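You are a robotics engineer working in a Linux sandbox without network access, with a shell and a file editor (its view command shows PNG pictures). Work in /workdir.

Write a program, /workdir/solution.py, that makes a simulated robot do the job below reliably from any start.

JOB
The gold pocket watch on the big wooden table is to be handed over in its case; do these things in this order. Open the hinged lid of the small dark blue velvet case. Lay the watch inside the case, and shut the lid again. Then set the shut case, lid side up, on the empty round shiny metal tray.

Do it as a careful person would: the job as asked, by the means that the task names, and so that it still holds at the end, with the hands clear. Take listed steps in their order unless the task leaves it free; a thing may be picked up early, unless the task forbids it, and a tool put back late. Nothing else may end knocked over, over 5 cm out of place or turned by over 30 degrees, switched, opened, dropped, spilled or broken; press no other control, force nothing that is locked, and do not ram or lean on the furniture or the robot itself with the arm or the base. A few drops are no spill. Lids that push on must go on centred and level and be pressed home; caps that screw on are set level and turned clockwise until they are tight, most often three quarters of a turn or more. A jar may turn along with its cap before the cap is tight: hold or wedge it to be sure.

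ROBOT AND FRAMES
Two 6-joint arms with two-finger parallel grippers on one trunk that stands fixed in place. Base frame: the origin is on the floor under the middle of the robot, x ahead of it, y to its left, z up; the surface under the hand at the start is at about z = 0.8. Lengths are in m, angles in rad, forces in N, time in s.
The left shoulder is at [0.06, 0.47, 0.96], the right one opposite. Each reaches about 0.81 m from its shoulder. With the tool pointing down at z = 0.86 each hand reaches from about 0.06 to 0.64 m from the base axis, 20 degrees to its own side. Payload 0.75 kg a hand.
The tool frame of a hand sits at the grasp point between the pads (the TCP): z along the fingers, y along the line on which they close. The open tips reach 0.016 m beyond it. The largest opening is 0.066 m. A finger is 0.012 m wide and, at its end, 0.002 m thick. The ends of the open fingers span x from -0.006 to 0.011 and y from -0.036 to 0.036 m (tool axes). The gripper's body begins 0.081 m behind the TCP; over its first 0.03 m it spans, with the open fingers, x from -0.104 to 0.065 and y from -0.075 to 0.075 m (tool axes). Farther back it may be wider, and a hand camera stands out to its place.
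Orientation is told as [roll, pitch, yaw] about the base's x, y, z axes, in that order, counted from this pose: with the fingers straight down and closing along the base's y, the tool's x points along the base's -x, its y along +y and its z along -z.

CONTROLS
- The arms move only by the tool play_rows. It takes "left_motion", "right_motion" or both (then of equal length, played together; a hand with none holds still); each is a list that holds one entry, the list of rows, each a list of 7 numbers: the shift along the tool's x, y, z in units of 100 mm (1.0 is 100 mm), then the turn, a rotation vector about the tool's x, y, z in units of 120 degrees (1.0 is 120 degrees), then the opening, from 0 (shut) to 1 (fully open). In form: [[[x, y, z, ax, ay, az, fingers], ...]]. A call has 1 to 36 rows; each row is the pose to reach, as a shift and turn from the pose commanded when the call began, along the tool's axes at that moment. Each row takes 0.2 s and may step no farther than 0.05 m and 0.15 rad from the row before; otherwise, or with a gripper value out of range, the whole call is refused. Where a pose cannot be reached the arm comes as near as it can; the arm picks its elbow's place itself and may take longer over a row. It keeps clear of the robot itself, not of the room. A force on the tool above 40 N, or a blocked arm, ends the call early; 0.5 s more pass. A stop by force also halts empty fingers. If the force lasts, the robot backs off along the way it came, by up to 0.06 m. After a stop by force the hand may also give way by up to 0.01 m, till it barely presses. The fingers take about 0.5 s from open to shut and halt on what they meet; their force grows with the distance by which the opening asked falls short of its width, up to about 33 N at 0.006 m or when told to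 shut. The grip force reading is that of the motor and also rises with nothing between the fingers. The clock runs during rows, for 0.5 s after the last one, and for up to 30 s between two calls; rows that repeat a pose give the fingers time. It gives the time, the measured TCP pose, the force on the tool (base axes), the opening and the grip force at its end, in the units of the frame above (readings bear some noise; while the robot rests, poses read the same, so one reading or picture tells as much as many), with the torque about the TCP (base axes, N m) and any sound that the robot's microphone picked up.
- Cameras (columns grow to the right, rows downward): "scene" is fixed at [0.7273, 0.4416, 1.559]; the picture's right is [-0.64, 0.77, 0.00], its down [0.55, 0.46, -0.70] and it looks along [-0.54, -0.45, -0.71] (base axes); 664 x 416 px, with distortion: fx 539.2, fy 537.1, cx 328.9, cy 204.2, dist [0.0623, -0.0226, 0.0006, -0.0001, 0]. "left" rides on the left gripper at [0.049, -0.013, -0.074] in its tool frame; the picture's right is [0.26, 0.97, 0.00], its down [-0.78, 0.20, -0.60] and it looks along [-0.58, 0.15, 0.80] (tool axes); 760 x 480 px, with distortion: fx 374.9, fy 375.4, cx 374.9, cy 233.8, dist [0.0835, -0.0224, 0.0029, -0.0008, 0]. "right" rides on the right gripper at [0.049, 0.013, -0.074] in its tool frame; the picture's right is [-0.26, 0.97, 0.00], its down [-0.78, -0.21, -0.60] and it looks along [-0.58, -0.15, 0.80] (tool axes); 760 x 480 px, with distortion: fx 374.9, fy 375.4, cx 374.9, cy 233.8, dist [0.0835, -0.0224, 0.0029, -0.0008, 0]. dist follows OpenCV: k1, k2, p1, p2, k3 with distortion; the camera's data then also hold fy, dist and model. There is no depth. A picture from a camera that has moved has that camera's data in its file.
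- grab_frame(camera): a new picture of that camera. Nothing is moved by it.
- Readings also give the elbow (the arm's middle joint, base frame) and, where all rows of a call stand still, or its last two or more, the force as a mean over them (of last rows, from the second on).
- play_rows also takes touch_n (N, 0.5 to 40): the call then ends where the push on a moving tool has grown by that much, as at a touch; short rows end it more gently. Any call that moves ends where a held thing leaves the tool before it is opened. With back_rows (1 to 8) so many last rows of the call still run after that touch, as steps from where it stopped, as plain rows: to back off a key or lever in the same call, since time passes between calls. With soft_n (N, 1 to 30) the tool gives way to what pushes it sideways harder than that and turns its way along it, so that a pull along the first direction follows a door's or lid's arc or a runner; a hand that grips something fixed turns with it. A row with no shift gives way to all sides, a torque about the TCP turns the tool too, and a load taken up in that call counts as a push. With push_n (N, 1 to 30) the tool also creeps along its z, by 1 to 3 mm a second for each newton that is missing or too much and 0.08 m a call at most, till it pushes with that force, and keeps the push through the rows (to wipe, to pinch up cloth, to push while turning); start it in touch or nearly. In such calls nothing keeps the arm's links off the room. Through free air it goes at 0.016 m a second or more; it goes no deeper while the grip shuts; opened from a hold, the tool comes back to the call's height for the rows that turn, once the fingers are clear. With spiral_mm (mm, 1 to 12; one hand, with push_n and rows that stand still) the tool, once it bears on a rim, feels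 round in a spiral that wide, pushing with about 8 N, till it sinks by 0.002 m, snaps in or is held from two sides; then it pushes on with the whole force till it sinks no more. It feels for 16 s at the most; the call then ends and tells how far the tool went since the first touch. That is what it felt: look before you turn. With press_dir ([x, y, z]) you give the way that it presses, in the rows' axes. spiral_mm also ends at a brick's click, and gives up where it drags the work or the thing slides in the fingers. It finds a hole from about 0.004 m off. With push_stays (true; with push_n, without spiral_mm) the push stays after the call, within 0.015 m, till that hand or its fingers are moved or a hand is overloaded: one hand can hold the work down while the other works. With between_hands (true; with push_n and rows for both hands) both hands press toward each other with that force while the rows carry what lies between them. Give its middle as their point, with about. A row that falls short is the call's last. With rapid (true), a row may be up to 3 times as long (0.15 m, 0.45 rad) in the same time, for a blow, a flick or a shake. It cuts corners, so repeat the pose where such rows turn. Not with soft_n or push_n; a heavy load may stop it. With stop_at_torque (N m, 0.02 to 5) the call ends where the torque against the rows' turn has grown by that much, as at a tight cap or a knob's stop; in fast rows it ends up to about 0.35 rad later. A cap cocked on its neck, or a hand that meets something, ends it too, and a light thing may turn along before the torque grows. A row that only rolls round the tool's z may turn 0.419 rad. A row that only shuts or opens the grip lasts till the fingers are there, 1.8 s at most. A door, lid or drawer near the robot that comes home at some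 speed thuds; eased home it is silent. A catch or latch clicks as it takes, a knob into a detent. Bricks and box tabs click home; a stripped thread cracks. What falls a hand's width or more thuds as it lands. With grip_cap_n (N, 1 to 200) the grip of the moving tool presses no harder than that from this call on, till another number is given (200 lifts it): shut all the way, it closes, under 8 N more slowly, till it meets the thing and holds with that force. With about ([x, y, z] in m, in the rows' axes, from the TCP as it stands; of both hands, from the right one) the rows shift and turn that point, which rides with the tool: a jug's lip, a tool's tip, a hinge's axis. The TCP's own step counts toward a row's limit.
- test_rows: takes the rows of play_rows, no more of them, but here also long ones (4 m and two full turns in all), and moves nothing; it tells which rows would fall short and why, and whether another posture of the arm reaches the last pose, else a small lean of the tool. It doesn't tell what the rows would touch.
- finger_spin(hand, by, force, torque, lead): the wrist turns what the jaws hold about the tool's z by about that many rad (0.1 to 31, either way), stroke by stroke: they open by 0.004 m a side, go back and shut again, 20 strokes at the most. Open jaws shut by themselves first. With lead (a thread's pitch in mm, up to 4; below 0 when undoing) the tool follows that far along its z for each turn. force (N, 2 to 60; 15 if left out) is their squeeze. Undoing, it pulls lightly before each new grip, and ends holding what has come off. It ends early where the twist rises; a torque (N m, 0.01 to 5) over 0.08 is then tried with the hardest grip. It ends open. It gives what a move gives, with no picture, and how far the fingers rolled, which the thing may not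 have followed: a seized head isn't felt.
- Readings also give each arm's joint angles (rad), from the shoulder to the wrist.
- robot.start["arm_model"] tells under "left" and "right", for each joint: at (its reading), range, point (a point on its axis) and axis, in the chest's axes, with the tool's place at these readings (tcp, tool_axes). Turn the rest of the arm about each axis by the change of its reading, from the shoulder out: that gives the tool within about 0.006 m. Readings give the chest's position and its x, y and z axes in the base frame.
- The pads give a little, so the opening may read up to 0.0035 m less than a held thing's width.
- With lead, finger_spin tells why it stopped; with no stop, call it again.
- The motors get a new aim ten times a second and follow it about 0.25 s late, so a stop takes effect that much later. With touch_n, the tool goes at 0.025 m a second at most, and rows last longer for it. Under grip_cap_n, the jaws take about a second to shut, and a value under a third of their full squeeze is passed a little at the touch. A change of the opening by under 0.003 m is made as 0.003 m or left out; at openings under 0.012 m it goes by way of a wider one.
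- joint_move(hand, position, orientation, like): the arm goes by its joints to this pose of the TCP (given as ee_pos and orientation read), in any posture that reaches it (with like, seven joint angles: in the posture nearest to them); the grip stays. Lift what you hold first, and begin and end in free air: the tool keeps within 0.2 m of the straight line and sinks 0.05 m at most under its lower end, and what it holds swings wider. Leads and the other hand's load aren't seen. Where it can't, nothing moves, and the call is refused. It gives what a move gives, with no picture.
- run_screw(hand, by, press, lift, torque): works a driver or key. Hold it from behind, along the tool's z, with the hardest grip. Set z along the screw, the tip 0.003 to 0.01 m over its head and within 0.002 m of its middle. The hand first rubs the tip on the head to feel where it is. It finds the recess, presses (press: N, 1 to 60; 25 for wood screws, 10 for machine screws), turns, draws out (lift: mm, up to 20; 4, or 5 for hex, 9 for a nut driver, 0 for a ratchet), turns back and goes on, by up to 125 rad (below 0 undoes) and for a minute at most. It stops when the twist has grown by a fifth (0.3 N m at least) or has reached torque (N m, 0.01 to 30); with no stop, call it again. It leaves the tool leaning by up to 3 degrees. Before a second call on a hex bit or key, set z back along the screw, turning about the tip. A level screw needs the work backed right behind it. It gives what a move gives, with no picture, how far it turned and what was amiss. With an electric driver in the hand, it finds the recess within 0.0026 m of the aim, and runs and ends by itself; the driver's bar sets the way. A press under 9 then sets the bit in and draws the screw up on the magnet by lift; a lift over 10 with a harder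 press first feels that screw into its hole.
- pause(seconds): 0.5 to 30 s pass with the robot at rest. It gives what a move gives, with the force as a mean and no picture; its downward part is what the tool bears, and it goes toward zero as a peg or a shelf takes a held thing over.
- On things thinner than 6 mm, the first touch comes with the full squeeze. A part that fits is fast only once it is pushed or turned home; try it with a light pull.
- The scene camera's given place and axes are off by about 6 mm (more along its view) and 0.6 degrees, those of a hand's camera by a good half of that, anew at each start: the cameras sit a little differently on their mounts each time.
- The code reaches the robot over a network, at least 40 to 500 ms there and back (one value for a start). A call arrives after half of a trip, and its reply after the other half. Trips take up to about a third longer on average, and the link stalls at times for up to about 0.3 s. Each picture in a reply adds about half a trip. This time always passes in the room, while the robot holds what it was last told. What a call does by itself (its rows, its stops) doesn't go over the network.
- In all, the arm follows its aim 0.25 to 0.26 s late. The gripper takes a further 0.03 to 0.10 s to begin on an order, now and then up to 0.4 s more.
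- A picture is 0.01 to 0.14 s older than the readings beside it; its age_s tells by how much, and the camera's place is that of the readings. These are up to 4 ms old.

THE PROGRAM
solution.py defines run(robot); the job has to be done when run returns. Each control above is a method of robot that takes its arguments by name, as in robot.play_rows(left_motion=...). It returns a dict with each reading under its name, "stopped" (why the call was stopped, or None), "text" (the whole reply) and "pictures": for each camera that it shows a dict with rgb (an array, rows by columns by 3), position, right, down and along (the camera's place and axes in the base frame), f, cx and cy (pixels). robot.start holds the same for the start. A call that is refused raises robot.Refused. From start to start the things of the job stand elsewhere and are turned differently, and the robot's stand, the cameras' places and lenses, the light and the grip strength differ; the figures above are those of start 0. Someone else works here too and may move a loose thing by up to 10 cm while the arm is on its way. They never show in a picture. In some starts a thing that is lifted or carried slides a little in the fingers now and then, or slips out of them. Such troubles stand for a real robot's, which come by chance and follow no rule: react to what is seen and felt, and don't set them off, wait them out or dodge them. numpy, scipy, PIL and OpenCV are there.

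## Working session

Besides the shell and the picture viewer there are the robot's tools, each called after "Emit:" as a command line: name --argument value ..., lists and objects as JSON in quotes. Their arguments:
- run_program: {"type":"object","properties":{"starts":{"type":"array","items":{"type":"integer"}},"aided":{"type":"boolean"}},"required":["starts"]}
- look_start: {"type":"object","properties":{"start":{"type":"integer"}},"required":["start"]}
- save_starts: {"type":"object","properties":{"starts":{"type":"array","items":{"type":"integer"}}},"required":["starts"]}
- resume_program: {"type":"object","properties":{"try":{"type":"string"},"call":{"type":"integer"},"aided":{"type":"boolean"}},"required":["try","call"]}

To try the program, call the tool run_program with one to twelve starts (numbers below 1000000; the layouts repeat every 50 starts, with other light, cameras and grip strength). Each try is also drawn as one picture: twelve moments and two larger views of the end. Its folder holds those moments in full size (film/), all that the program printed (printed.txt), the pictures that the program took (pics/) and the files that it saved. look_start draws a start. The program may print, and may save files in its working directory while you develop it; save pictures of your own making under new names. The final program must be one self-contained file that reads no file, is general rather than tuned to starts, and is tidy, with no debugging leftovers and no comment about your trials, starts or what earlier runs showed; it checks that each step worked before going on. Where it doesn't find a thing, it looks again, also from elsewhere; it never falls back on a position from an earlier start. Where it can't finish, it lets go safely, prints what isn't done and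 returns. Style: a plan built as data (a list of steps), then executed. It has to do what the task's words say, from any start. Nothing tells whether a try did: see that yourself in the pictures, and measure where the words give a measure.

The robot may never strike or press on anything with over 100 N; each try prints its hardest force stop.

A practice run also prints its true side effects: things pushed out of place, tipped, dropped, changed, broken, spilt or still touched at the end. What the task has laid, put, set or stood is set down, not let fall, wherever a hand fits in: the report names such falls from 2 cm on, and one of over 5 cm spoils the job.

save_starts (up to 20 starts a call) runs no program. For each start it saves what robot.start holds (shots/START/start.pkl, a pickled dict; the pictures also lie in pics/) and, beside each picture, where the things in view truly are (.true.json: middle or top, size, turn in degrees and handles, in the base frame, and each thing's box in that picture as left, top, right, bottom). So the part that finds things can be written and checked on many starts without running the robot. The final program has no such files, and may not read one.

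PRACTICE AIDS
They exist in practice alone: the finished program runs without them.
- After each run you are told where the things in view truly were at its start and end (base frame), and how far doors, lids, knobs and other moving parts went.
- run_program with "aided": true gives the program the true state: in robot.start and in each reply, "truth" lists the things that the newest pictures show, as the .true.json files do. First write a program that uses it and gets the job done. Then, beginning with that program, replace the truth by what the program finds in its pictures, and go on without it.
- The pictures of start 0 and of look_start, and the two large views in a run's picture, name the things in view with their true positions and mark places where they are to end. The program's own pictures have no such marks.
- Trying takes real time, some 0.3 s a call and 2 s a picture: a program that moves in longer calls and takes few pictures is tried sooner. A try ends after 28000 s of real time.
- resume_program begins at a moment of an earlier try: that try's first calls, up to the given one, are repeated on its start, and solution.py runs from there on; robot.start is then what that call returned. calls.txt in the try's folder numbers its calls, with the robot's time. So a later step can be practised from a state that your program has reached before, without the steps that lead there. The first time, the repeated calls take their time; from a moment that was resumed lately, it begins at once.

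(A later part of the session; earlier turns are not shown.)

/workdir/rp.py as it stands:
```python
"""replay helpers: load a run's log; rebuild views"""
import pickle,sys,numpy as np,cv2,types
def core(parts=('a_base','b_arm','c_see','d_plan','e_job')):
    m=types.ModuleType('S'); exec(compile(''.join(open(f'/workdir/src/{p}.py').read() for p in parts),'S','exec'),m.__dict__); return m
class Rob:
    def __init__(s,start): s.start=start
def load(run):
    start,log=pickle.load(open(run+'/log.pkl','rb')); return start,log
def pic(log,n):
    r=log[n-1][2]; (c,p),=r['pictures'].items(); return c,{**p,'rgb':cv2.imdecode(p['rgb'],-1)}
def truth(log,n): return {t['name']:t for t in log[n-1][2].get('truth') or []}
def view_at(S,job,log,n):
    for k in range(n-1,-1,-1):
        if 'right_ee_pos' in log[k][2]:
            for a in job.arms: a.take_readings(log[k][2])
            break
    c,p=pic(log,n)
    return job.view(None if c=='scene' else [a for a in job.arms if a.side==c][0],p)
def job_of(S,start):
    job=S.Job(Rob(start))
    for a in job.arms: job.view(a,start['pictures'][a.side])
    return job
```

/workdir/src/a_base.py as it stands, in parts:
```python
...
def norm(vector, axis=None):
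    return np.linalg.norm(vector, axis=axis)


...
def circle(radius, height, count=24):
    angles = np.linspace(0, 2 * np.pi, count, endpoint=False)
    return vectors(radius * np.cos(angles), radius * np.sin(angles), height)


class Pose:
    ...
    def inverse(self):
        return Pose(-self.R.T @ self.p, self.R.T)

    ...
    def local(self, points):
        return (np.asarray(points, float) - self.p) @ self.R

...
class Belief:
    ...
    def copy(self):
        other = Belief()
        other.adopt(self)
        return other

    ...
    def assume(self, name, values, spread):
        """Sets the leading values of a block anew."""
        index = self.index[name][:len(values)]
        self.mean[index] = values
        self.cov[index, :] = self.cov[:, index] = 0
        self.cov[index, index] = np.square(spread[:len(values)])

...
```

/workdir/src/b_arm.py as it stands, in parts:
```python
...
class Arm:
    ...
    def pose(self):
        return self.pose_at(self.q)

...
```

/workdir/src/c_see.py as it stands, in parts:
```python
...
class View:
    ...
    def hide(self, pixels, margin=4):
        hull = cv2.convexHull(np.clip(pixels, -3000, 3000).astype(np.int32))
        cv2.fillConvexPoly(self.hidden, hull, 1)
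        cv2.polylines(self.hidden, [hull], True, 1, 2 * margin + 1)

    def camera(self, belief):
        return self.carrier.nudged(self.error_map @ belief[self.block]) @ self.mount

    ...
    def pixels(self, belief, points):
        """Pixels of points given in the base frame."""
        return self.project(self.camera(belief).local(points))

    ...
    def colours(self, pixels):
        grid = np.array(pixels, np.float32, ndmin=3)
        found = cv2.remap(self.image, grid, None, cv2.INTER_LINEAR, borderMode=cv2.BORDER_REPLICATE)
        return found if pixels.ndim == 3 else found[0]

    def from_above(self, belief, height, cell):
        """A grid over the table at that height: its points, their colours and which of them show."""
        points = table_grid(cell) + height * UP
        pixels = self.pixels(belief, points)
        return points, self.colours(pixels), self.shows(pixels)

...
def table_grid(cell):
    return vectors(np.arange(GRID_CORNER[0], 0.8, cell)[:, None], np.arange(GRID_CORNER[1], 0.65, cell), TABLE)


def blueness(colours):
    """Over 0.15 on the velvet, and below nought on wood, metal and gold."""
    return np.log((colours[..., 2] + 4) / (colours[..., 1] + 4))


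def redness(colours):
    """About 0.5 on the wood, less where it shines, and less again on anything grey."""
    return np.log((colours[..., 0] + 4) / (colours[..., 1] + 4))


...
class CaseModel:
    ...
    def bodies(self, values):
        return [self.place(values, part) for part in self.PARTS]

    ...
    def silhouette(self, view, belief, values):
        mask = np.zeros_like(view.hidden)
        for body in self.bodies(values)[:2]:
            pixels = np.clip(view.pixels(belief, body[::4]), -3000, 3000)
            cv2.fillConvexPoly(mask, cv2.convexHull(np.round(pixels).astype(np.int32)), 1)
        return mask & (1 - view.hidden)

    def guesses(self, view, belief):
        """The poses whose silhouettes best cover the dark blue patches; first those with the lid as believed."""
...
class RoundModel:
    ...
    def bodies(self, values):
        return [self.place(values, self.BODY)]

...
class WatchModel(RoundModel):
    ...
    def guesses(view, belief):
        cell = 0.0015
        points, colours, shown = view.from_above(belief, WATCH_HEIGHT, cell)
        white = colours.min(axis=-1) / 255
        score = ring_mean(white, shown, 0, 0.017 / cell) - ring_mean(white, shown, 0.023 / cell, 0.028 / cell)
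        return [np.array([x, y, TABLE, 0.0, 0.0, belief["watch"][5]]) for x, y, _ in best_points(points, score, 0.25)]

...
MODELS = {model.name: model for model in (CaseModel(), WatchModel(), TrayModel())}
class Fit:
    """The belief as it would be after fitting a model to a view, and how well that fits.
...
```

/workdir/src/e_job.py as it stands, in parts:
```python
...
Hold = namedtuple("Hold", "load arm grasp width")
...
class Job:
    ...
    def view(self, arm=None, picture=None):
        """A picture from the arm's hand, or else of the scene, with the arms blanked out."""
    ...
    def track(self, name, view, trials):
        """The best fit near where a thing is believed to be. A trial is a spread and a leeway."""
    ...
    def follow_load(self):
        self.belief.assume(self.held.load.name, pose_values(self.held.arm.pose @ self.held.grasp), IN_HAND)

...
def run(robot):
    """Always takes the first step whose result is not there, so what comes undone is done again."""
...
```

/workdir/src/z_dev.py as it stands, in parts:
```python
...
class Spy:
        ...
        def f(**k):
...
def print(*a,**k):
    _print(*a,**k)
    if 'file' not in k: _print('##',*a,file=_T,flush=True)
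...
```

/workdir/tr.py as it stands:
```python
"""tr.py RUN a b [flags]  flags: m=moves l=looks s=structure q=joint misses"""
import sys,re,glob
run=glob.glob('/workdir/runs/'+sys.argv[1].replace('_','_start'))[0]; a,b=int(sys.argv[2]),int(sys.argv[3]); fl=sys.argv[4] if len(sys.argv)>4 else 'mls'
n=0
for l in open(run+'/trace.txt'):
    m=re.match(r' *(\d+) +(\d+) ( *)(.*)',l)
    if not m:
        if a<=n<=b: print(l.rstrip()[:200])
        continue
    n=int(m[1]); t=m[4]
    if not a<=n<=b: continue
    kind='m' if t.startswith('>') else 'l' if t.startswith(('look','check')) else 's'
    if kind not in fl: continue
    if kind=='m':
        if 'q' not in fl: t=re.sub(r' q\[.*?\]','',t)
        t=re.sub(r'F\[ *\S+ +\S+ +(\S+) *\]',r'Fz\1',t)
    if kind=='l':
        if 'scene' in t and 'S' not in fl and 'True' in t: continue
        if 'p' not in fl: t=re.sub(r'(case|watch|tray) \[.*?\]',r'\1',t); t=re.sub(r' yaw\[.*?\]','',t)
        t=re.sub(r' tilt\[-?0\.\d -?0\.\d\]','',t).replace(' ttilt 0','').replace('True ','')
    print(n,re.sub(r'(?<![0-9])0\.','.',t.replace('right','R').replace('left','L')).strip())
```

Emit:
save_starts --starts '[5000,5001,5002,5003,5004,5005,5006,5007,5008,5009,5010,5011,5012,5013,5014,5015,5016,5017,5018,5019]'

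```text
shots/5000: start.pkl, pics/000_scene.true.json, pics/000_right.true.json, pics/000_left.true.json
shots/5001: start.pkl, pics/000_scene.true.json, pics/000_right.true.json, pics/000_left.true.json
shots/5002: start.pkl, pics/000_scene.true.json, pics/000_right.true.json, pics/000_left.true.json
shots/5003: start.pkl, pics/000_scene.true.json, pics/000_right.true.json, pics/000_left.true.json
shots/5004: start.pkl, pics/000_scene.true.json, pics/000_right.true.json, pics/000_left.true.json
shots/5005: start.pkl, pics/000_scene.true.json, pics/000_right.true.json, pics/000_left.true.json
shots/5006: start.pkl, pics/000_scene.true.json, pics/000_right.true.json, pics/000_left.true.json
shots/5007: start.pkl, pics/000_scene.true.json, pics/000_right.true.json, pics/000_left.true.json
shots/5008: start.pkl, pics/000_scene.true.json, pics/000_right.true.json, pics/000_left.true.json
shots/5009: start.pkl, pics/000_scene.true.json, pics/000_right.true.json, pics/000_left.true.json
shots/5010: start.pkl, pics/000_scene.true.json, pics/000_right.true.json, pics/000_left.true.json
shots/5011: start.pkl, pics/000_scene.true.json, pics/000_right.true.json, pics/000_left.true.json
shots/5012: start.pkl, pics/000_scene.true.json, pics/000_right.true.json, pics/000_left.true.json
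shots/5013: start.pkl, pics/000_scene.true.json, pics/000_right.true.json, pics/000_left.true.json
shots/5014: start.pkl, pics/000_scene.true.json, pics/000_right.true.json, pics/000_left.true.json
shots/5015: start.pkl, pics/000_scene.true.json, pics/000_right.true.json, pics/000_left.true.json
shots/5016: start.pkl, pics/000_scene.true.json, pics/000_right.true.json, pics/000_left.true.json
shots/5017: start.pkl, pics/000_scene.true.json, pics/000_right.true.json, pics/000_left.true.json
shots/5018: start.pkl, pics/000_scene.true.json, pics/000_right.true.json, pics/000_left.true.json
shots/5019: start.pkl, pics/000_scene.true.json, pics/000_right.true.json, pics/000_left.true.json
```

Emit:
save_starts --starts '[5020,5021,5022,5023,5024,5025,5026,5027,5028,5029,5030,5031,5032,5033,5034,5035,5036,5037,5038,5039]'

```text
shots/5020: start.pkl, pics/000_scene.true.json, pics/000_right.true.json, pics/000_left.true.json
shots/5021: start.pkl, pics/000_scene.true.json, pics/000_right.true.json, pics/000_left.true.json
shots/5022: start.pkl, pics/000_scene.true.json, pics/000_right.true.json, pics/000_left.true.json
shots/5023: start.pkl, pics/000_scene.true.json, pics/000_right.true.json, pics/000_left.true.json
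shots/5024: start.pkl, pics/000_scene.true.json, pics/000_right.true.json, pics/000_left.true.json
shots/5025: start.pkl, pics/000_scene.true.json, pics/000_right.true.json, pics/000_left.true.json
shots/5026: start.pkl, pics/000_scene.true.json, pics/000_right.true.json, pics/000_left.true.json
shots/5027: start.pkl, pics/000_scene.true.json, pics/000_right.true.json, pics/000_left.true.json
shots/5028: start.pkl, pics/000_scene.true.json, pics/000_right.true.json, pics/000_left.true.json
shots/5029: start.pkl, pics/000_scene.true.json, pics/000_right.true.json, pics/000_left.true.json
shots/5030: start.pkl, pics/000_scene.true.json, pics/000_right.true.json, pics/000_left.true.json
shots/5031: start.pkl, pics/000_scene.true.json, pics/000_right.true.json, pics/000_left.true.json
shots/5032: start.pkl, pics/000_scene.true.json, pics/000_right.true.json, pics/000_left.true.json
shots/5033: start.pkl, pics/000_scene.true.json, pics/000_right.true.json, pics/000_left.true.json
shots/5034: start.pkl, pics/000_scene.true.json, pics/000_right.true.json, pics/000_left.true.json
shots/5035: start.pkl, pics/000_scene.true.json, pics/000_right.true.json, pics/000_left.true.json
shots/5036: start.pkl, pics/000_scene.true.json, pics/000_right.true.json, pics/000_left.true.json
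shots/5037: start.pkl, pics/000_scene.true.json, pics/000_right.true.json, pics/000_left.true.json
shots/5038: start.pkl, pics/000_scene.true.json, pics/000_right.true.json, pics/000_left.true.json
shots/5039: start.pkl, pics/000_scene.true.json, pics/000_right.true.json, pics/000_left.true.json
```

```bash
cd /workdir && python3 t5.py 4000
```

```text
80 [(4001, ['mount right 0.60']), (4003, ['watch None hid0.6']), (4004, ['watch None hid0.2']), (4008, ['case BAD e21 y1 [8.0258127e-06]', 'watch BAD e23 y1 []', 'tray BAD e21 y10 []']), (4010, ['mount right 0.60']), (4017, ['case None hid0.0']), (4018, ['mount right 0.60']), (4020, ['mount left 0.60']), (4030, ['mount left 0.66']), (4031, ['mount right 0.60']), (4035, ['mount right 0.66']), (5001, ['mount right 0.60']), (5002, ['tray BAD e21 y73 []']), (5010, ['mount right 0.60']), (5018, ['mount right 0.60']), (5019, ['case None hid0.5', 'watch None hid1.0', 'tray None hid1.0']), (5020, ['mount left 0.60']), (5026, ['mount left 0.66']), (5037, ['mount right 0.50']), (5039, ['mount left 0.66'])]
```

```bash
cd /workdir && python3 t8.py 4017 5019 4004 4003 | cut -c1-300
```

```text
4017 cam [-0.073 -0.396  1.594]
   case None [0. 0. 0.] [0.377, -0.255, 0.811] [(0.62, 1.0, [0.37, -0.25]), (0.62, 1.0, [0.37, -0.25]), (0.43, 1.0, [0.37, -0.25]), (0.1, 1.0, [0.37, -0.26]), (0.58, 1.0, [0.37, -0.25]), (0.57, 1.0, [0.37, -0.25]), (0.55, 1.0, [0.37, -0.25]), (0.14, 1.0, [0.37, -0.25])]
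   watch True [0.244 0.005 0.8  ] [0.251, 0.008, 0.806] [(0.88, 1.0, [0.24, 0.01])]
   tray True [0.406 0.065 0.8  ] [0.417, 0.07, 0.808] [(0.95, 0.82, [0.41, 0.06])]
5019 cam [ 0.55  -0.486  1.585]
   case None [0. 0. 0.] [0.386, -0.198, 0.811] [(1.0, 0.41, [0.38, -0.19]), (1.0, 0.41, [0.38, -0.2]), (1.0, 0.43, [0.38, -0.19]), (1.0, 0.41, [0.38, -0.19]), (1.0, 0.41, [0.38, -0.19]), (1.0, 0.41, [0.38, -0.2]), (1.0, 0.45, [0.38, -0.19]), (1.0, 0.43, [0.38, -0.19])]
   watch None [0. 0. 0.] [0.287, -0.163, 0.806] [(0.21, 1.0, [0.71, 0.3]), (0.46, 1.0, [0.58, 0.2]), (0.25, 1.0, [0.54, 0.29]), (0.38, 1.0, [0.7, 0.31]), (0.5, 1.0, [0.58, 0.2]), (0.25, 1.0, [0.54, 0.29])]
   tray None [0. 0. 0.] [0.356, 0.24, 0.808] [(0.07, 0.57, [0.43, 0.48]), (0.07, 0.57, [0.43, 0.48])]
4004 cam [0.756 0.318 1.634]
   case True [ 0.428 -0.23   0.8  ] [0.431, -0.229, 0.811] [(0.98, 1.0, [0.43, -0.23]), (0.98, 1.0, [0.43, -0.23]), (0.72, 1.0, [0.44, -0.22]), (0.72, 1.0, [0.43, -0.22])]
   watch None [0. 0. 0.] [0.31, -0.044, 0.806] [(0.68, 0.79, [0.31, -0.05]), (0.68, 0.79, [0.31, -0.05])]
   tray True [0.367 0.246 0.8  ] [0.37, 0.25, 0.808] [(0.92, 1.0, [0.37, 0.25])]
4003 cam [ 0.725 -0.148  1.564]
   case True [ 0.4   -0.234  0.8  ] [0.406, -0.234, 0.811] [(1.0, 1.0, [0.4, -0.23]), (1.0, 1.0, [0.4, -0.23]), (0.8, 1.0, [0.4, -0.23]), (0.88, 1.0, [0.4, -0.23])]
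   watch None [0. 0. 0.] [0.25, -0.047, 0.806] [(0.0, 0.0, [0.25, -0.05]), (0.12, 1.0, [0.55, 0.36]), (0.42, 1.0, [0.37, 0.1]), (0.0, 0.0, [0.25, -0.05]), (0.46, 1.0, [0.55, 0.36]), (0.62, 1.0, [0.37, 0.1])]
   tray True [0.425 0.043 0.8  ] [0.429, 0.045, 0.808] [(1.0, 0.83, [0.42, 0.04])]
```

View /workdir/v/a.png

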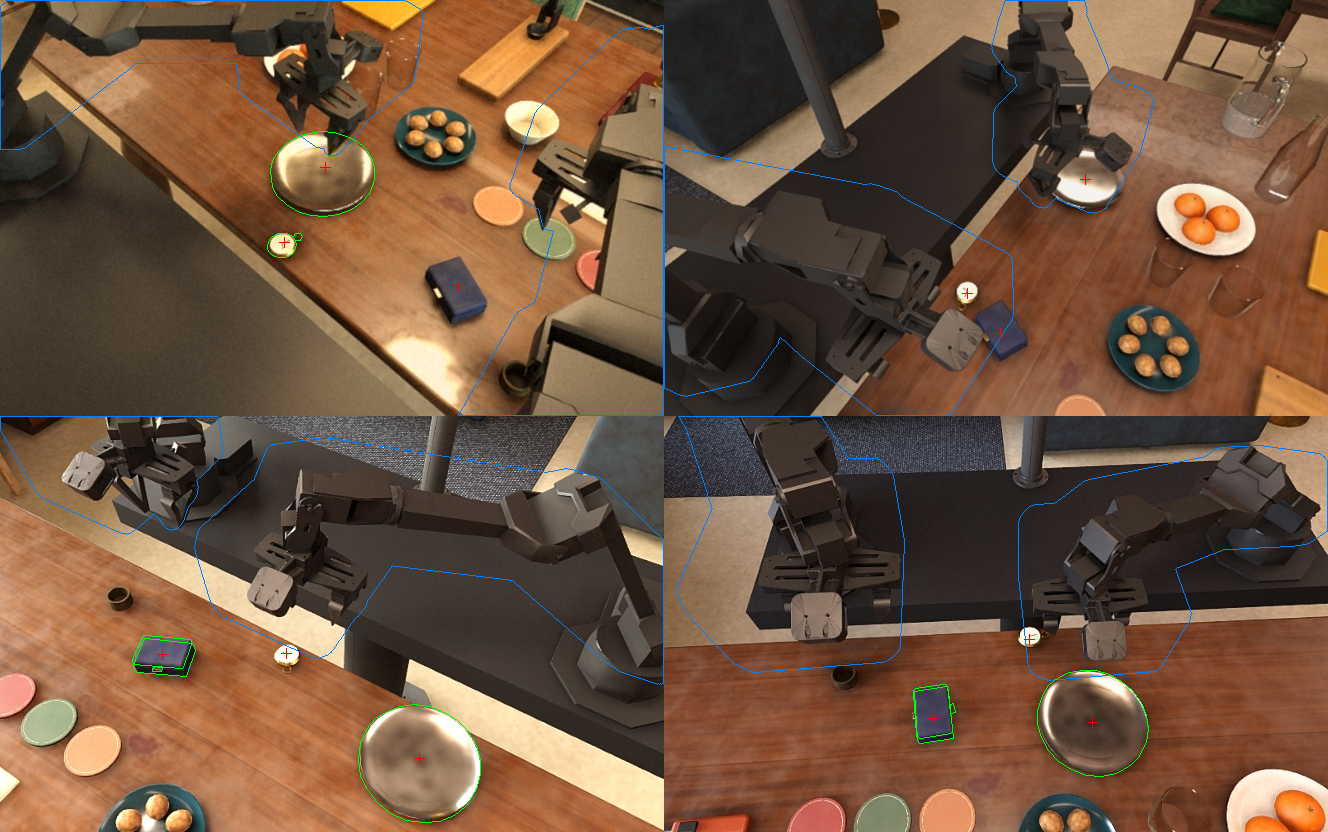

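```bash
cd /workdir && python3 - <<'E'
import pickle,numpy as np,cv2,json,sys,rp
S=rp.core(); M=S.MODELS['case']
start=pickle.load(open('shots/4017/start.pkl','rb')); j=rp.job_of(S,start); v=j.view(None,start['pictures']['scene'])
g=M.guesses(v,j.belief)
b=j.belief.copy(); b.assume('case',g[0],S.FLAT); f=S.Fit(b,v,M,0.018)
im=cv2.cvtColor(start['pictures']['scene']['rgb'],cv2.COLOR_RGB2BGR)[248:332,415:500]; im=cv2.resize(im,None,fx=7,fy=7,interpolation=cv2.INTER_CUBIC)
red=S.blueness(v.image)[248:332,415:500]; r=cv2.applyColorMap(cv2.resize(np.uint8(np.clip(red/1.2+.5,0,1)*255),None,fx=7,fy=7,interpolation=cv2.INTER_NEAREST),cv2.COLORMAP_JET)
for p,ok in zip(f.pixels,f.good):
    for i in (im,r): cv2.circle(i,tuple(np.int32((p+.5-[415,248])*7)),3,(0,255,0) if ok else (0,0,255),-1)
cv2.imwrite('v/a.png',np.hstack([im,r]))
c=f.pixels.mean(0)
for p in f.pixels[~f.good][::2]:
    n=(p-c)/np.linalg.norm(p-c); print(np.round(v.colours(np.array([p-3*n,p+3*n]))).astype(int).tolist(),end=' ')
E
```

```text
[[31, 29, 37], [131, 91, 59]] [[95, 77, 50], [71, 46, 28]] [[230, 214, 167], [97, 69, 43]] [[22, 14, 10], [89, 64, 42]] [[17, 11, 9], [178, 128, 83]] [[90, 78, 79], [189, 129, 81]] [[88, 80, 86], [190, 129, 79]] [[104, 86, 79], [190, 134, 86]] [[92, 79, 77], [188, 129, 81]] 
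```

View /workdir/v/a.png

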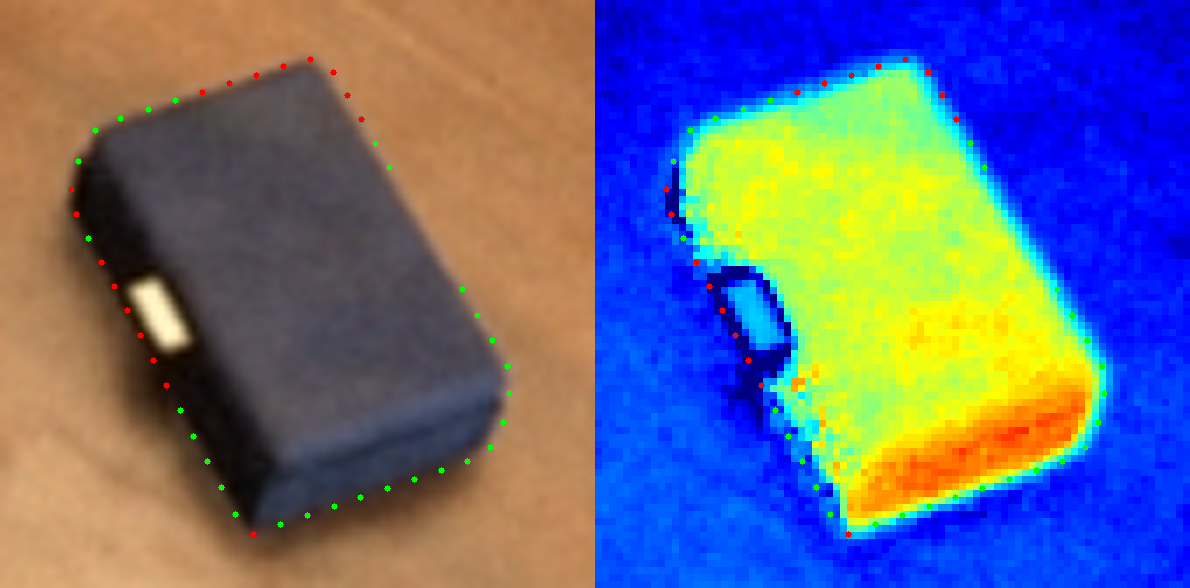

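```bash
cd /workdir && cat > t10.py <<'E'
import pickle,numpy as np,cv2,json,sys,rp,glob
from multiprocessing import Pool
cv2.setNumThreads(1)
S=rp.core()
def stats(v,b,vals):
    M=S.MODELS['case']; m=M.silhouette(v,b,vals); m=cv2.erode(m,np.ones((5,5)))>0
    _,col,shown=v.from_above(b,0.0,0.01); P=S.table_grid(0.01); sel=shown&(P[...,0]>.28)&(P[...,0]<.6)&(abs(P[...,1])<.45)
    w=col[sel]
    if m.sum()<100 or len(w)<50: return None
    c=cv2.GaussianBlur(v.image,(0,0),1)[m]
    return [np.median(S.blueness(c)),np.percentile(S.blueness(c),20),np.median(S.redness(c)),np.median(S.blueness(w)),np.median(S.redness(w)),np.median(w[:,0])]
def one(run):
    out=[]
    if run[0]=='s':
        start=pickle.load(open(run+'/start.pkl','rb')); j=S.Job(rp.Rob(start)); v=j.view(None,start['pictures']['scene'])
        G=S.MODELS['case'].guesses(v,j.belief)
        if G: out.append(('scene',run,stats(v,j.belief,np.r_[G[0][:6],0])))
    else:
        start,log=rp.load(run); job=rp.job_of(S,start); acc={}
        for n,kind,nm,mean,cov,found,held,mounts in pickle.load(open(run+'/priors.pkl','rb'))[::3]:
            if nm!='case' or nm not in found or 'pictures' not in log[n-1][2]: continue
            job.belief.mean=mean.copy(); v=rp.view_at(S,job,log,n); job.belief.mean=mean.copy()
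            if v.block!='scene':
                s=stats(v,job.belief,job.belief['case'])
                if s: acc.setdefault(v.block,[]).append(s)
        out+=[('hand',run+k[0],np.median(a,axis=0)) for k,a in acc.items()]
    return [o for o in out if o[2] is not None]
R=sum(Pool(2).map(one,sorted(glob.glob('shots/*'))+sorted(glob.glob('runs/01[4567]_*'))),[])
im=np.full((500,1000,3),255,np.uint8)
for i,k in enumerate(('scene','hand')):
    A=np.array([r[2] for r in R if r[0]==k]); N=[r[1].split('/')[1] for r in R if r[0]==k]
    print(k,len(A)); 
    for c,nm in enumerate('case_blue case_blue20 case_red wood_blue wood_red wood_R'.split()): print('  ',nm,np.round(np.percentile(A[:,c],[0,2,10,50,90,100]),2))
    print('   corr',np.corrcoef(A[:,0],A[:,3])[0,1].round(2),'diff',np.round(np.percentile(A[:,0]-A[:,3],[0,2,10,50,90,100]),2),[(N[i],round(A[i,0],2),round(A[i,3],2)) for i in np.argsort(A[:,0])[:6]])
E
time python3 t10.py 2>&1 | sed 's/np.float64//g'
```

```text
scene 159
   case_blue [0.1  0.18 0.2  0.25 0.31 0.38]
   case_blue20 [0.05 0.15 0.17 0.22 0.28 0.35]
   case_red [-0.07 -0.04 -0.01  0.03  0.07  0.14]
   wood_blue [-0.54 -0.5  -0.47 -0.4  -0.3  -0.17]
   wood_red [0.33 0.35 0.39 0.46 0.53 0.6 ]
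   wood_R [106.5  112.43 117.73 135.34 160.58 192.29]
   corr 0.59 diff [0.46 0.51 0.59 0.65 0.7  0.76] [('4017', np.float32(0.1), np.float32(-0.52)), ('5024', np.float32(0.16), np.float32(-0.54)), ('2765', np.float32(0.18), np.float32(-0.35)), ('5014', np.float32(0.18), np.float32(-0.43)), ('5035', np.float32(0.18), np.float32(-0.5)), ('4010', np.float32(0.18), np.float32(-0.48))]
hand 84
   case_blue [0.15 0.19 0.21 0.27 0.33 0.36]
   case_blue20 [-0.16 -0.05  0.02  0.19  0.27  0.33]
   case_red [-0.14 -0.07 -0.03  0.03  0.1   0.16]
   wood_blue [-0.42 -0.39 -0.36 -0.26 -0.01  0.01]
   wood_red [-0.    0.01  0.06  0.33  0.42  0.5 ]
   wood_R [ 82.73  95.91 106.35 129.34 189.93 254.31]
   corr 0.22 diff [0.22 0.26 0.29 0.51 0.61 0.67] [('017_start1367r', np.float32(0.15), np.float32(-0.38)), ('014_start28r', np.float32(0.18), np.float32(-0.33)), ('016_start418r', np.float32(0.19), np.float32(-0.36)), ('017_start1058r', np.float32(0.2), np.float32(-0.22)), ('016_start153r', np.float32(0.21), np.float32(-0.32)), ('017_start1212r', np.float32(0.21), np.float32(-0.11))]
real	0m17.592s
user	0m31.417s
sys	0m1.921s
```

Emit:
run_program --starts '[4017,5019,5037,4003]' --aided false

```text
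start 4017: the program ran to its end; ended at 215 s after 131 calls; force stops 0; side effects: none; picture: runs/025_start4017/film.png
truly, at the start (base frame, m): jewel case lid middle [0.377, -0.255, 0.829], turned to -0.0 degrees (shut 0.0, open 100.0); pocket watch middle [0.251, 0.008, 0.806], turned -104.0 degrees; jewel case inside top [0.377, -0.255, 0.806], turned -116.0 degrees; velvet jewel case middle [0.377, -0.255, 0.811], turned -116.0 degrees; tarnished salver middle [0.417, 0.07, 0.808], turned -86.0 degrees; napkin ring middle [0.32, -0.4, 0.813], turned 90.0 degrees; leather coaster middle [0.575, -0.31, 0.803], turned 90.0 degrees; leather coaster middle [0.575, -0.41, 0.803], turned 90.0 degrees; walnut middle [0.594, -0.009, 0.82], turned -45.0 degrees; walnut middle [0.594, -0.051, 0.82], turned 50.0 degrees; juice glass middle [0.6, 0.13, 0.843], turned 90.0 degrees; leather coaster middle [0.575, -0.21, 0.803], turned 90.0 degrees; walnut middle [0.63, 0.012, 0.82], turned -78.0 degrees; nut dish middle [0.63, -0.03, 0.81], turned 90.0 degrees; walnut middle [0.63, -0.072, 0.82], turned 102.0 degrees; candle lighter middle [0.565, -0.62, 0.81], turned -90.0 degrees
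truly, at the end (base frame, m): jewel case lid middle [0.416, 0.069, 0.833], turned to -0.0 degrees (shut 0.0, open 100.0); jewel case inside top [0.416, 0.069, 0.81], turned 30.0 degrees; velvet jewel case middle [0.416, 0.069, 0.815], turned 30.0 degrees; tarnished salver middle [0.417, 0.07, 0.808], turned -86.0 degrees; napkin ring middle [0.32, -0.4, 0.813], turned 90.0 degrees; lighter trigger middle [0.565, -0.592, 0.823], slid to -0.0 (shut 0.0, open 0.005); candle lighter middle [0.565, -0.62, 0.81], turned -90.0 degrees; leather coaster middle [0.575, -0.41, 0.803], turned 90.0 degrees; orange half middle [0.596, 0.33, 0.826], turned 90.0 degrees; leather coaster middle [0.575, -0.31, 0.803], turned 90.0 degrees; water jug middle [0.64, 0.67, 0.905], turned -70.0 degrees
truly, parts that move: jewel case lid turns from 0 (shut) to 100 (open) degrees: -0 at the start, -0 to 95.1 on the way, -0 at the end; lighter trigger slides from 0 (shut) to 5 (open) mm: -0 at the start, -0 to -0 on the way, -0 at the end
Done: the watch is in its shut case on the tray.
calls 131 t 214 real 636 near (1, '')

start 5019: the program ran to its end; ended at 218 s after 140 calls; force stops 0; side effects: none; picture: runs/025_start5019/film.png
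truly, at the start (base frame, m): jewel case lid middle [0.386, -0.198, 0.829], turned to -0.0 degrees (shut 0.0, open 100.0); pocket watch middle [0.287, -0.163, 0.806], turned -164.0 degrees; jewel case inside top [0.386, -0.198, 0.806], turned -28.0 degrees; velvet jewel case middle [0.386, -0.198, 0.811], turned -28.0 degrees; tarnished salver middle [0.356, 0.24, 0.808], turned -82.0 degrees; napkin ring middle [0.32, -0.45, 0.813], turned 90.0 degrees; juice glass middle [0.6, 0.08, 0.843], turned 90.0 degrees; walnut middle [0.594, -0.059, 0.82], turned -45.0 degrees; walnut middle [0.594, -0.101, 0.82], turned 50.0 degrees; walnut middle [0.63, -0.038, 0.82], turned -78.0 degrees; leather coaster middle [0.575, -0.36, 0.803], turned 90.0 degrees; nut dish middle [0.63, -0.08, 0.81], turned 90.0 degrees; leather coaster middle [0.575, -0.46, 0.803], turned 90.0 degrees; leather coaster middle [0.575, -0.26, 0.803], turned 90.0 degrees; walnut middle [0.63, -0.122, 0.82], turned 102.0 degrees; walnut middle [0.666, -0.059, 0.82], turned -130.0 degrees
truly, at the end (base frame, m): jewel case lid middle [0.355, 0.238, 0.833], turned to -0.0 degrees (shut 0.0, open 100.0); jewel case inside top [0.355, 0.238, 0.81], turned 31.0 degrees; velvet jewel case middle [0.355, 0.238, 0.815], turned 31.0 degrees; tarnished salver middle [0.356, 0.24, 0.808], turned -82.0 degrees; napkin ring middle [0.32, -0.45, 0.813], turned 90.0 degrees; leather coaster middle [0.575, -0.46, 0.803], turned 90.0 degrees; leather coaster middle [0.575, -0.36, 0.803], turned 90.0 degrees; lighter trigger middle [0.565, -0.642, 0.823], slid to -0.0 (shut 0.0, open 0.005); candle lighter middle [0.565, -0.67, 0.81], turned -90.0 degrees; water jug middle [0.64, 0.62, 0.905], turned -70.0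 degrees; orange half middle [0.596, 0.28, 0.826], turned 90.0 degrees; leather coaster middle [0.575, -0.26, 0.803], turned 90.0 degrees
truly, parts that move: jewel case lid turns from 0 (shut) to 100 (open) degrees: -0 at the start, -0 to 99.3 on the way, -0 at the end; lighter trigger slides from 0 (shut) to 5 (open) mm: -0 at the start, -0 to -0 on the way, -0 at the end
Done: the watch is in its shut case on the tray.
calls 140 t 217 real 662 near (1, '')

start 5037: the program ran to its end; ended at 241 s after 159 calls; force stops 0; side effects: none; picture: runs/025_start5037/film.png
truly, at the start (base frame, m): jewel case lid middle [0.492, -0.141, 0.829], turned to -0.0 degrees (shut 0.0, open 100.0); pocket watch middle [0.403, -0.13, 0.806], turned -133.0 degrees; jewel case inside top [0.492, -0.141, 0.806], turned -100.0 degrees; velvet jewel case middle [0.492, -0.141, 0.811], turned -100.0 degrees; tarnished salver middle [0.349, 0.076, 0.808], turned -2.0 degrees; napkin ring middle [0.32, -0.45, 0.813], turned 90.0 degrees; leather coaster middle [0.575, -0.26, 0.803], turned 90.0 degrees; leather coaster middle [0.575, -0.36, 0.803], turned 90.0 degrees; juice glass middle [0.6, 0.08, 0.843], turned 90.0 degrees; walnut middle [0.594, -0.1, 0.82], turned 50.0 degrees; walnut middle [0.594, -0.059, 0.82], turned -45.0 degrees; leather coaster middle [0.575, -0.46, 0.803], turned 90.0 degrees; walnut middle [0.63, -0.121, 0.82], turned 102.0 degrees; walnut middle [0.63, -0.038, 0.82], turned -78.0 degrees; nut dish middle [0.63, -0.08, 0.81], turned 90.0 degrees
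truly, at the end (base frame, m): jewel case lid middle [0.35, 0.076, 0.833], turned to -0.0 degrees (shut 0.0, open 100.0); pocket watch middle [0.35, 0.077, 0.816], turned -164.0 degrees; jewel case inside top [0.35, 0.076, 0.81], turned -106.0 degrees; velvet jewel case middle [0.35, 0.076, 0.815], turned -106.0 degrees; tarnished salver middle [0.349, 0.076, 0.808], turned -2.0 degrees; napkin ring middle [0.32, -0.45, 0.813], turned 90.0 degrees; leather coaster middle [0.575, -0.46, 0.803], turned 90.0 degrees; leather coaster middle [0.575, -0.36, 0.803], turned 90.0 degrees; lighter trigger middle [0.565, -0.642, 0.823], slid to -0.0 (shut 0.0, open 0.005); candle lighter middle [0.565, -0.67, 0.81], turned -90.0 degrees; water jug middle [0.64, 0.62, 0.905], turned -70.0 degrees; orange half middle [0.595, 0.28, 0.826], turned 90.0 degrees; leather coaster middle [0.575, -0.26, 0.803], turned 90.0 degrees
truly, parts that move: jewel case lid turns from 0 (shut) to 100 (open) degrees: -0 at the start, -0 to 96.1 on the way, -0 at the end; lighter trigger slides from 0 (shut) to 5 (open) mm: -0 at the start, -0 to -0 on the way, -0 at the end
open the lid: the case does not show where it was
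Done: the watch is in its shut case on the tray.
calls 159 t 240 real 776 near (1, '')

start 4003: the program ran to its end; ended at 204 s after 132 calls; force stops 0; side effects: none; picture: runs/025_start4003/film.png
truly, at the start (base frame, m): jewel case lid middle [0.406, -0.234, 0.829], turned to -0.0 degrees (shut 0.0, open 100.0); pocket watch middle [0.25, -0.047, 0.806], turned 9.0 degrees; jewel case inside top [0.406, -0.234, 0.806], turned 7.0 degrees; velvet jewel case middle [0.406, -0.234, 0.811], turned 7.0 degrees; tarnished salver middle [0.429, 0.045, 0.808], turned -97.0 degrees; napkin ring middle [0.32, -0.4, 0.813], turned 90.0 degrees; walnut middle [0.594, -0.009, 0.82], turned -45.0 degrees; walnut middle [0.594, -0.051, 0.82], turned 50.0 degrees; juice glass middle [0.6, 0.13, 0.843], turned 90.0 degrees; walnut middle [0.63, 0.012, 0.82], turned -78.0 degrees; walnut middle [0.63, -0.072, 0.82], turned 102.0 degrees; nut dish middle [0.63, -0.03, 0.81], turned 90.0 degrees; leather coaster middle [0.575, -0.31, 0.803], turned 90.0 degrees; leather coaster middle [0.575, -0.41, 0.803], turned 90.0 degrees; walnut middle [0.666, -0.009, 0.82], turned -130.0 degrees; leather coaster middle [0.575, -0.21, 0.803], turned 90.0 degrees
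truly, at the end (base frame, m): jewel case lid middle [0.429, 0.044, 0.833], turned to -0.0 degrees (shut 0.0, open 100.0); jewel case inside top [0.429, 0.044, 0.81], turned 30.0 degrees; velvet jewel case middle [0.429, 0.044, 0.815], turned 30.0 degrees; tarnished salver middle [0.429, 0.045, 0.808], turned -97.0 degrees; napkin ring middle [0.32, -0.4, 0.813], turned 90.0 degrees; lighter trigger middle [0.565, -0.592, 0.823], slid to -0.0 (shut 0.0, open 0.005); candle lighter middle [0.565, -0.62, 0.81], turned -90.0 degrees; leather coaster middle [0.575, -0.41, 0.803], turned 90.0 degrees; orange half middle [0.596, 0.33, 0.826], turned 90.0 degrees; leather coaster middle [0.575, -0.31, 0.803], turned 90.0 degrees
truly, parts that move: jewel case lid turns from 0 (shut) to 100 (open) degrees: -0 at the start, -0 to 97.7 on the way, -0 at the end; lighter trigger slides from 0 (shut) to 5 (open) mm: -0 at the start, -0 to -0 on the way, -0 at the end
lay the watch in the case: the watch is not as it was
Done: the watch is in its shut case on the tray.
calls 132 t 203 real 604 near (1, '')
```

```bash
cd /workdir && python3 tr.py 025_4017 1 14 lsmSp | cut -c1-170 | grep -v "tray\|watch"; python3 tr.py 025_4017 15 200 lSp | grep "scene.*case" | cut -c1-150; echo; python3 tr.py 025_5019 1 8 lSp | cut -c1-150; for r in 5037 4003; do echo "== $r"; n=$(grep -B1 '^## [a-z]' runs/025_start$r/trace.txt | head -1 | awk '{print $1}'); python3 tr.py 025_$r $((n-2)) $((n+3)) lmSp | grep -v "tray \[" | cut -c1-170; done; python3 - <<'E'
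import rp,pickle,numpy as np
S=rp.core()
for r in ('5037','5019'):
    run='runs/025_start'+r; start,log=rp.load(run); job=rp.job_of(S,start); last=[None,None]
    for p in pickle.load(open(run+'/priors.pkl','rb')):
        for k,a in enumerate(job.arms):
            t=np.round(1000*(S.Pose(*p[7][k]).local(S.TIP)-a.given_mount.local(S.TIP)),1).tolist()
            if t!=last[k]: print(r,p[0],a.side,t); last[k]=t
E
```

```text
3 look scene None .60/1.00/1.1 .60/1.00/.9 .42/1.00/.8 .14/1.00/.5 .57/1.00/1.0 case [.0 .0 .0] yaw[.0] lid[.0]
4 > R [284.3 -468.5 1047.0][179.8 1.4] miss[-1.0 1.5 .3] Fz5.4
5 > L [285.4 468.8 1048.7][-179.8 1.7] miss[.0 -1.3 2.0] Fz6.5
6 look scene None .53/1.00/1.0 .51/1.00/.7 .38/1.00/.9 .08/1.00/.4 .56/1.00/1.0 case [.0 .0 .0] yaw[.0] lid[.0]
6 find case
7 look scene None .58/1.00/.9 .58/1.00/.6 .38/1.00/.7 .16/1.00/.4 .58/1.00/1.0 case [.0 .0 .0] yaw[.0] lid[.0]
8 > R [360.7 -264.6 968.2][-145.2 8.6] miss[1.6 -.1 .2] Fz-.3
9 look R .88/.65/.3 .88/.65/.3 .89/.65/.6 .88/.65/.8 case [381.2 -256.4 800.0] yaw[-30.0] lid[.0]
10 look scene False .48/.47/.7 .48/.47/.7 .43/.47/.8 .41/.49/.3 .36/.49/.3 case [381.2 -256.4 800.0] yaw[-30.0] lid[.0]
10 find case
11 > R [285.7 -471.7 1047.7][179.6 1.9] miss[-1.0 -.6 .7] Fz5.2
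12 look scene .24/1.00/.8 .27/1.00/.9 .51/1.00/1.4 .60/1.00/1.0 .60/1.00/.7 case [375.1 -255.6 800.0] yaw[152.3] lid[-.0]
12 find_tab
12 move case cost 15.7 R grip[.0 -17.0 7.0][90.0 -24.0] to[320.0 -120.0 800.0][180.0] final True (.2s)
12 swing_lid
12 close_in R case
12 hover R
13 > R [298.5 -213.7 918.6][152.4 28.1] miss[2.0 .4 -1.3] Fz4.2
14 look R .99/1.00/1.3 case [375.4 -255.6 800.0] yaw[152.5] lid[.0]
39 look scene .98/.79/.9 case [379.7 -261.5 800.0] yaw[153.1] lid[94.3]
54 look scene 1.00/.47/.9 case [379.6 -260.8 800.0] yaw[153.0] lid[94.3]
101 look scene None .00/.00/.0 .00/.00/.0 .00/.00/.0 case [378.0 -261.4 800.0] yaw[154.7] lid[.1]
131 look scene .64/1.00/.5 .61/1.00/.5 .67/1.00/.3 .64/1.00/.5 .63/1.00/.4 case [415.4 70.5 803.6] yaw[-60.0] lid[.0]

3 look scene None 1.00/.41/.1 1.00/.41/1.0 1.00/.45/.2 1.00/.42/.5 1.00/.41/.1 case [.0 .0 .0] yaw[.0] lid[.0]
3 look scene None .12/1.00/.2 .38/1.00/.1 .21/1.00/.1 .38/1.00/1.4 .50/1.00/.7 watch [.0 .0 .0] yaw[.0]
3 look scene None .04/.57/.1 .04/.57/.1 tray [.0 .0 .0] yaw[.0]
6 look scene .95/1.00/.2 .95/1.00/.3 .82/1.00/1.5 .45/1.00/1.5 case [382.4 -193.6 800.0] yaw[62.6] lid[-.0]
6 look scene .88/1.00/.1 watch [284.0 -160.3 800.0] yaw[-74.7]
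6 look scene .87/1.00/.1 tray [350.4 240.2 800.0] yaw[.2]
7 look scene .95/1.00/.2 case [382.3 -194.0 800.0] yaw[62.6] lid[-.0]
7 look scene .88/1.00/.1 .88/1.00/.1 .88/1.00/.1 watch [283.7 -160.4 800.0] yaw[-75.0]
7 look scene .87/1.00/.0 .87/1.00/.0 .87/1.00/.0 tray [350.2 240.6 800.0] yaw[.3]
== 5037
11 look R 1.00/.47/.8 case [498.4 -143.0 800.0] yaw[169.5] lid[.0]
12 > R [494.6 -164.4 845.1][79.3 -.1] miss[.0 -.8 .1] Fz5.6
13 look R False .00/.48/.0 .00/.48/.0 .00/.48/.0 case [498.4 -143.0 800.0] yaw[169.5] lid[.0]
## open the lid: the case does not show where it was
14 > R [494.8 -164.1 920.1][79.3 .1] miss[.2 .4 .1] Fz-7.7
15 > R [289.8 -469.2 1047.6][178.4 2.0] miss[-.3 .4 .3] Fz3.7
16 look scene 1.00/1.00/.2 1.00/1.00/.2 1.00/1.00/.2 1.00/1.00/1.7 .81/1.00/1.6 case [502.7 -72.5 800.0] yaw[171.5] lid[.0]
16 look scene 1.00/1.00/.1 watch [409.4 -131.5 800.0] yaw[-41.9]
== 4003
44 look R .62/1.00/1.7 .90/1.00/1.9 watch [252.3 -51.5 800.1] yaw[96.8]
45 > R [247.9 -55.8 857.6][-136.1 8.2] miss[.7 .5 .4] Fz6.5
46 look R .00/1.00/.0 .00/1.00/.0 .00/1.00/.0 1.00/.64/.3 .02/1.00/48.5 watch [266.8 -123.7 800.0] yaw[95.4]
## lay the watch in the case: the watch is not as it was
47 > R [247.0 -55.1 919.6][-136.1 4.3] miss[-.9 .7 -.8] Fz-8.5
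48 look scene .98/1.00/.6 case [405.9 -232.8 799.9] yaw[-83.8] lid[96.3]
48 look scene .88/1.00/.7 .88/1.00/.7 .88/1.00/.3 watch [267.2 -123.9 800.0] yaw[95.4]
49 > R [281.6 -134.0 920.4][-31.5 8.2] miss[.0 -1.1 .4] Fz-3.4
5037 3 right [0.0, 0.0, 0.0]
5037 3 left [1.0, 3.5, 5.4]
5037 9 right [2.1, -1.0, -9.2]
5019 3 right [-1.4, 1.0, -1.9]
5019 3 left [-0.2, 0.2, 8.9]
```

```bash
cd /workdir && cat > t11.py <<'E'
from rp import *
import glob
from multiprocessing import Pool
cv2.setNumThreads(1)
def one(a):
    run,cast=a; S=core(); start,log=load(run); job=job_of(S,start); res=[]; base={}
    for n,kind,nm,mean,cov,found,held,mounts in pickle.load(open(run+'/priors.pkl','rb')):
        if nm!='case' or nm not in found or 'pictures' not in log[n-1][2] or 'scene' in log[n-1][2]['pictures']: continue
        out=[]
        for c in (0,cast):
            for arm,m in zip(job.arms,mounts): arm.mount=S.Pose(*m) if m else arm.given_mount; arm.mount_share=1
            job.belief.mean=mean.copy(); v=view_at(S,job,log,n); job.belief.mean,job.belief.cov=mean.copy(),cov.copy()
            v.image*=np.exp([c*.7,0,-c]).astype(np.float32)
            if held:
                job.held=S.Hold({'case':S.CASE,'watch':S.WATCH}[held[0]],[x for x in job.arms if x.side==held[1]][0],S.Pose(held[2],held[3]),held[4]); job.follow_load()
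                if held[0]=='watch':
                    for b in S.MODELS['watch'].bodies(job.belief['watch']): v.hide(v.pixels(job.belief,b),6)
            f=job.track('case',v,((S.UNTOUCHED,0.003),(S.UNTOUCHED,0.01),(S.SHIFTED,0.016))); out.append((f.rating,(v.camera(f.belief).inverse()@f.belief.pose('case')).p))
        if out[0][0]>.5: res.append((out[0][0],out[1][0],1000*np.linalg.norm(out[0][1]-out[1][1])))
    r=np.array(res); return run[5:],cast,len(r),np.round(np.percentile(r[:,0],[0,10,50]),2),np.round(np.percentile(r[:,1],[0,10,50]),2),np.round(r[:,2].max(),1)
for r in Pool(2).map(one,[('runs/017_start1367',.05),('runs/017_start1367',.1),('runs/016_start418',.1),('runs/017_start1058',.1),('runs/014_start28',.1),('runs/017_start1212',.1)]): print(*r)
E
python3 t11.py
```

```text
017_start1367 0.05 32 [0.76 0.91 0.98] [0.67 0.85 0.92] 0.3
017_start1367 0.1 32 [0.76 0.91 0.98] [0.5  0.68 0.79] 0.3
016_start418 0.1 40 [0.91 0.96 0.99] [0.83 0.92 0.97] 0.4
017_start1058 0.1 36 [0.76 0.95 1.  ] [0.77 0.92 0.99] 0.1
014_start28 0.1 52 [0.73 0.94 0.99] [0.66 0.76 0.92] 0.2
017_start1212 0.1 39 [0.71 0.9  0.99] [0.71 0.81 0.97] 0.3
```

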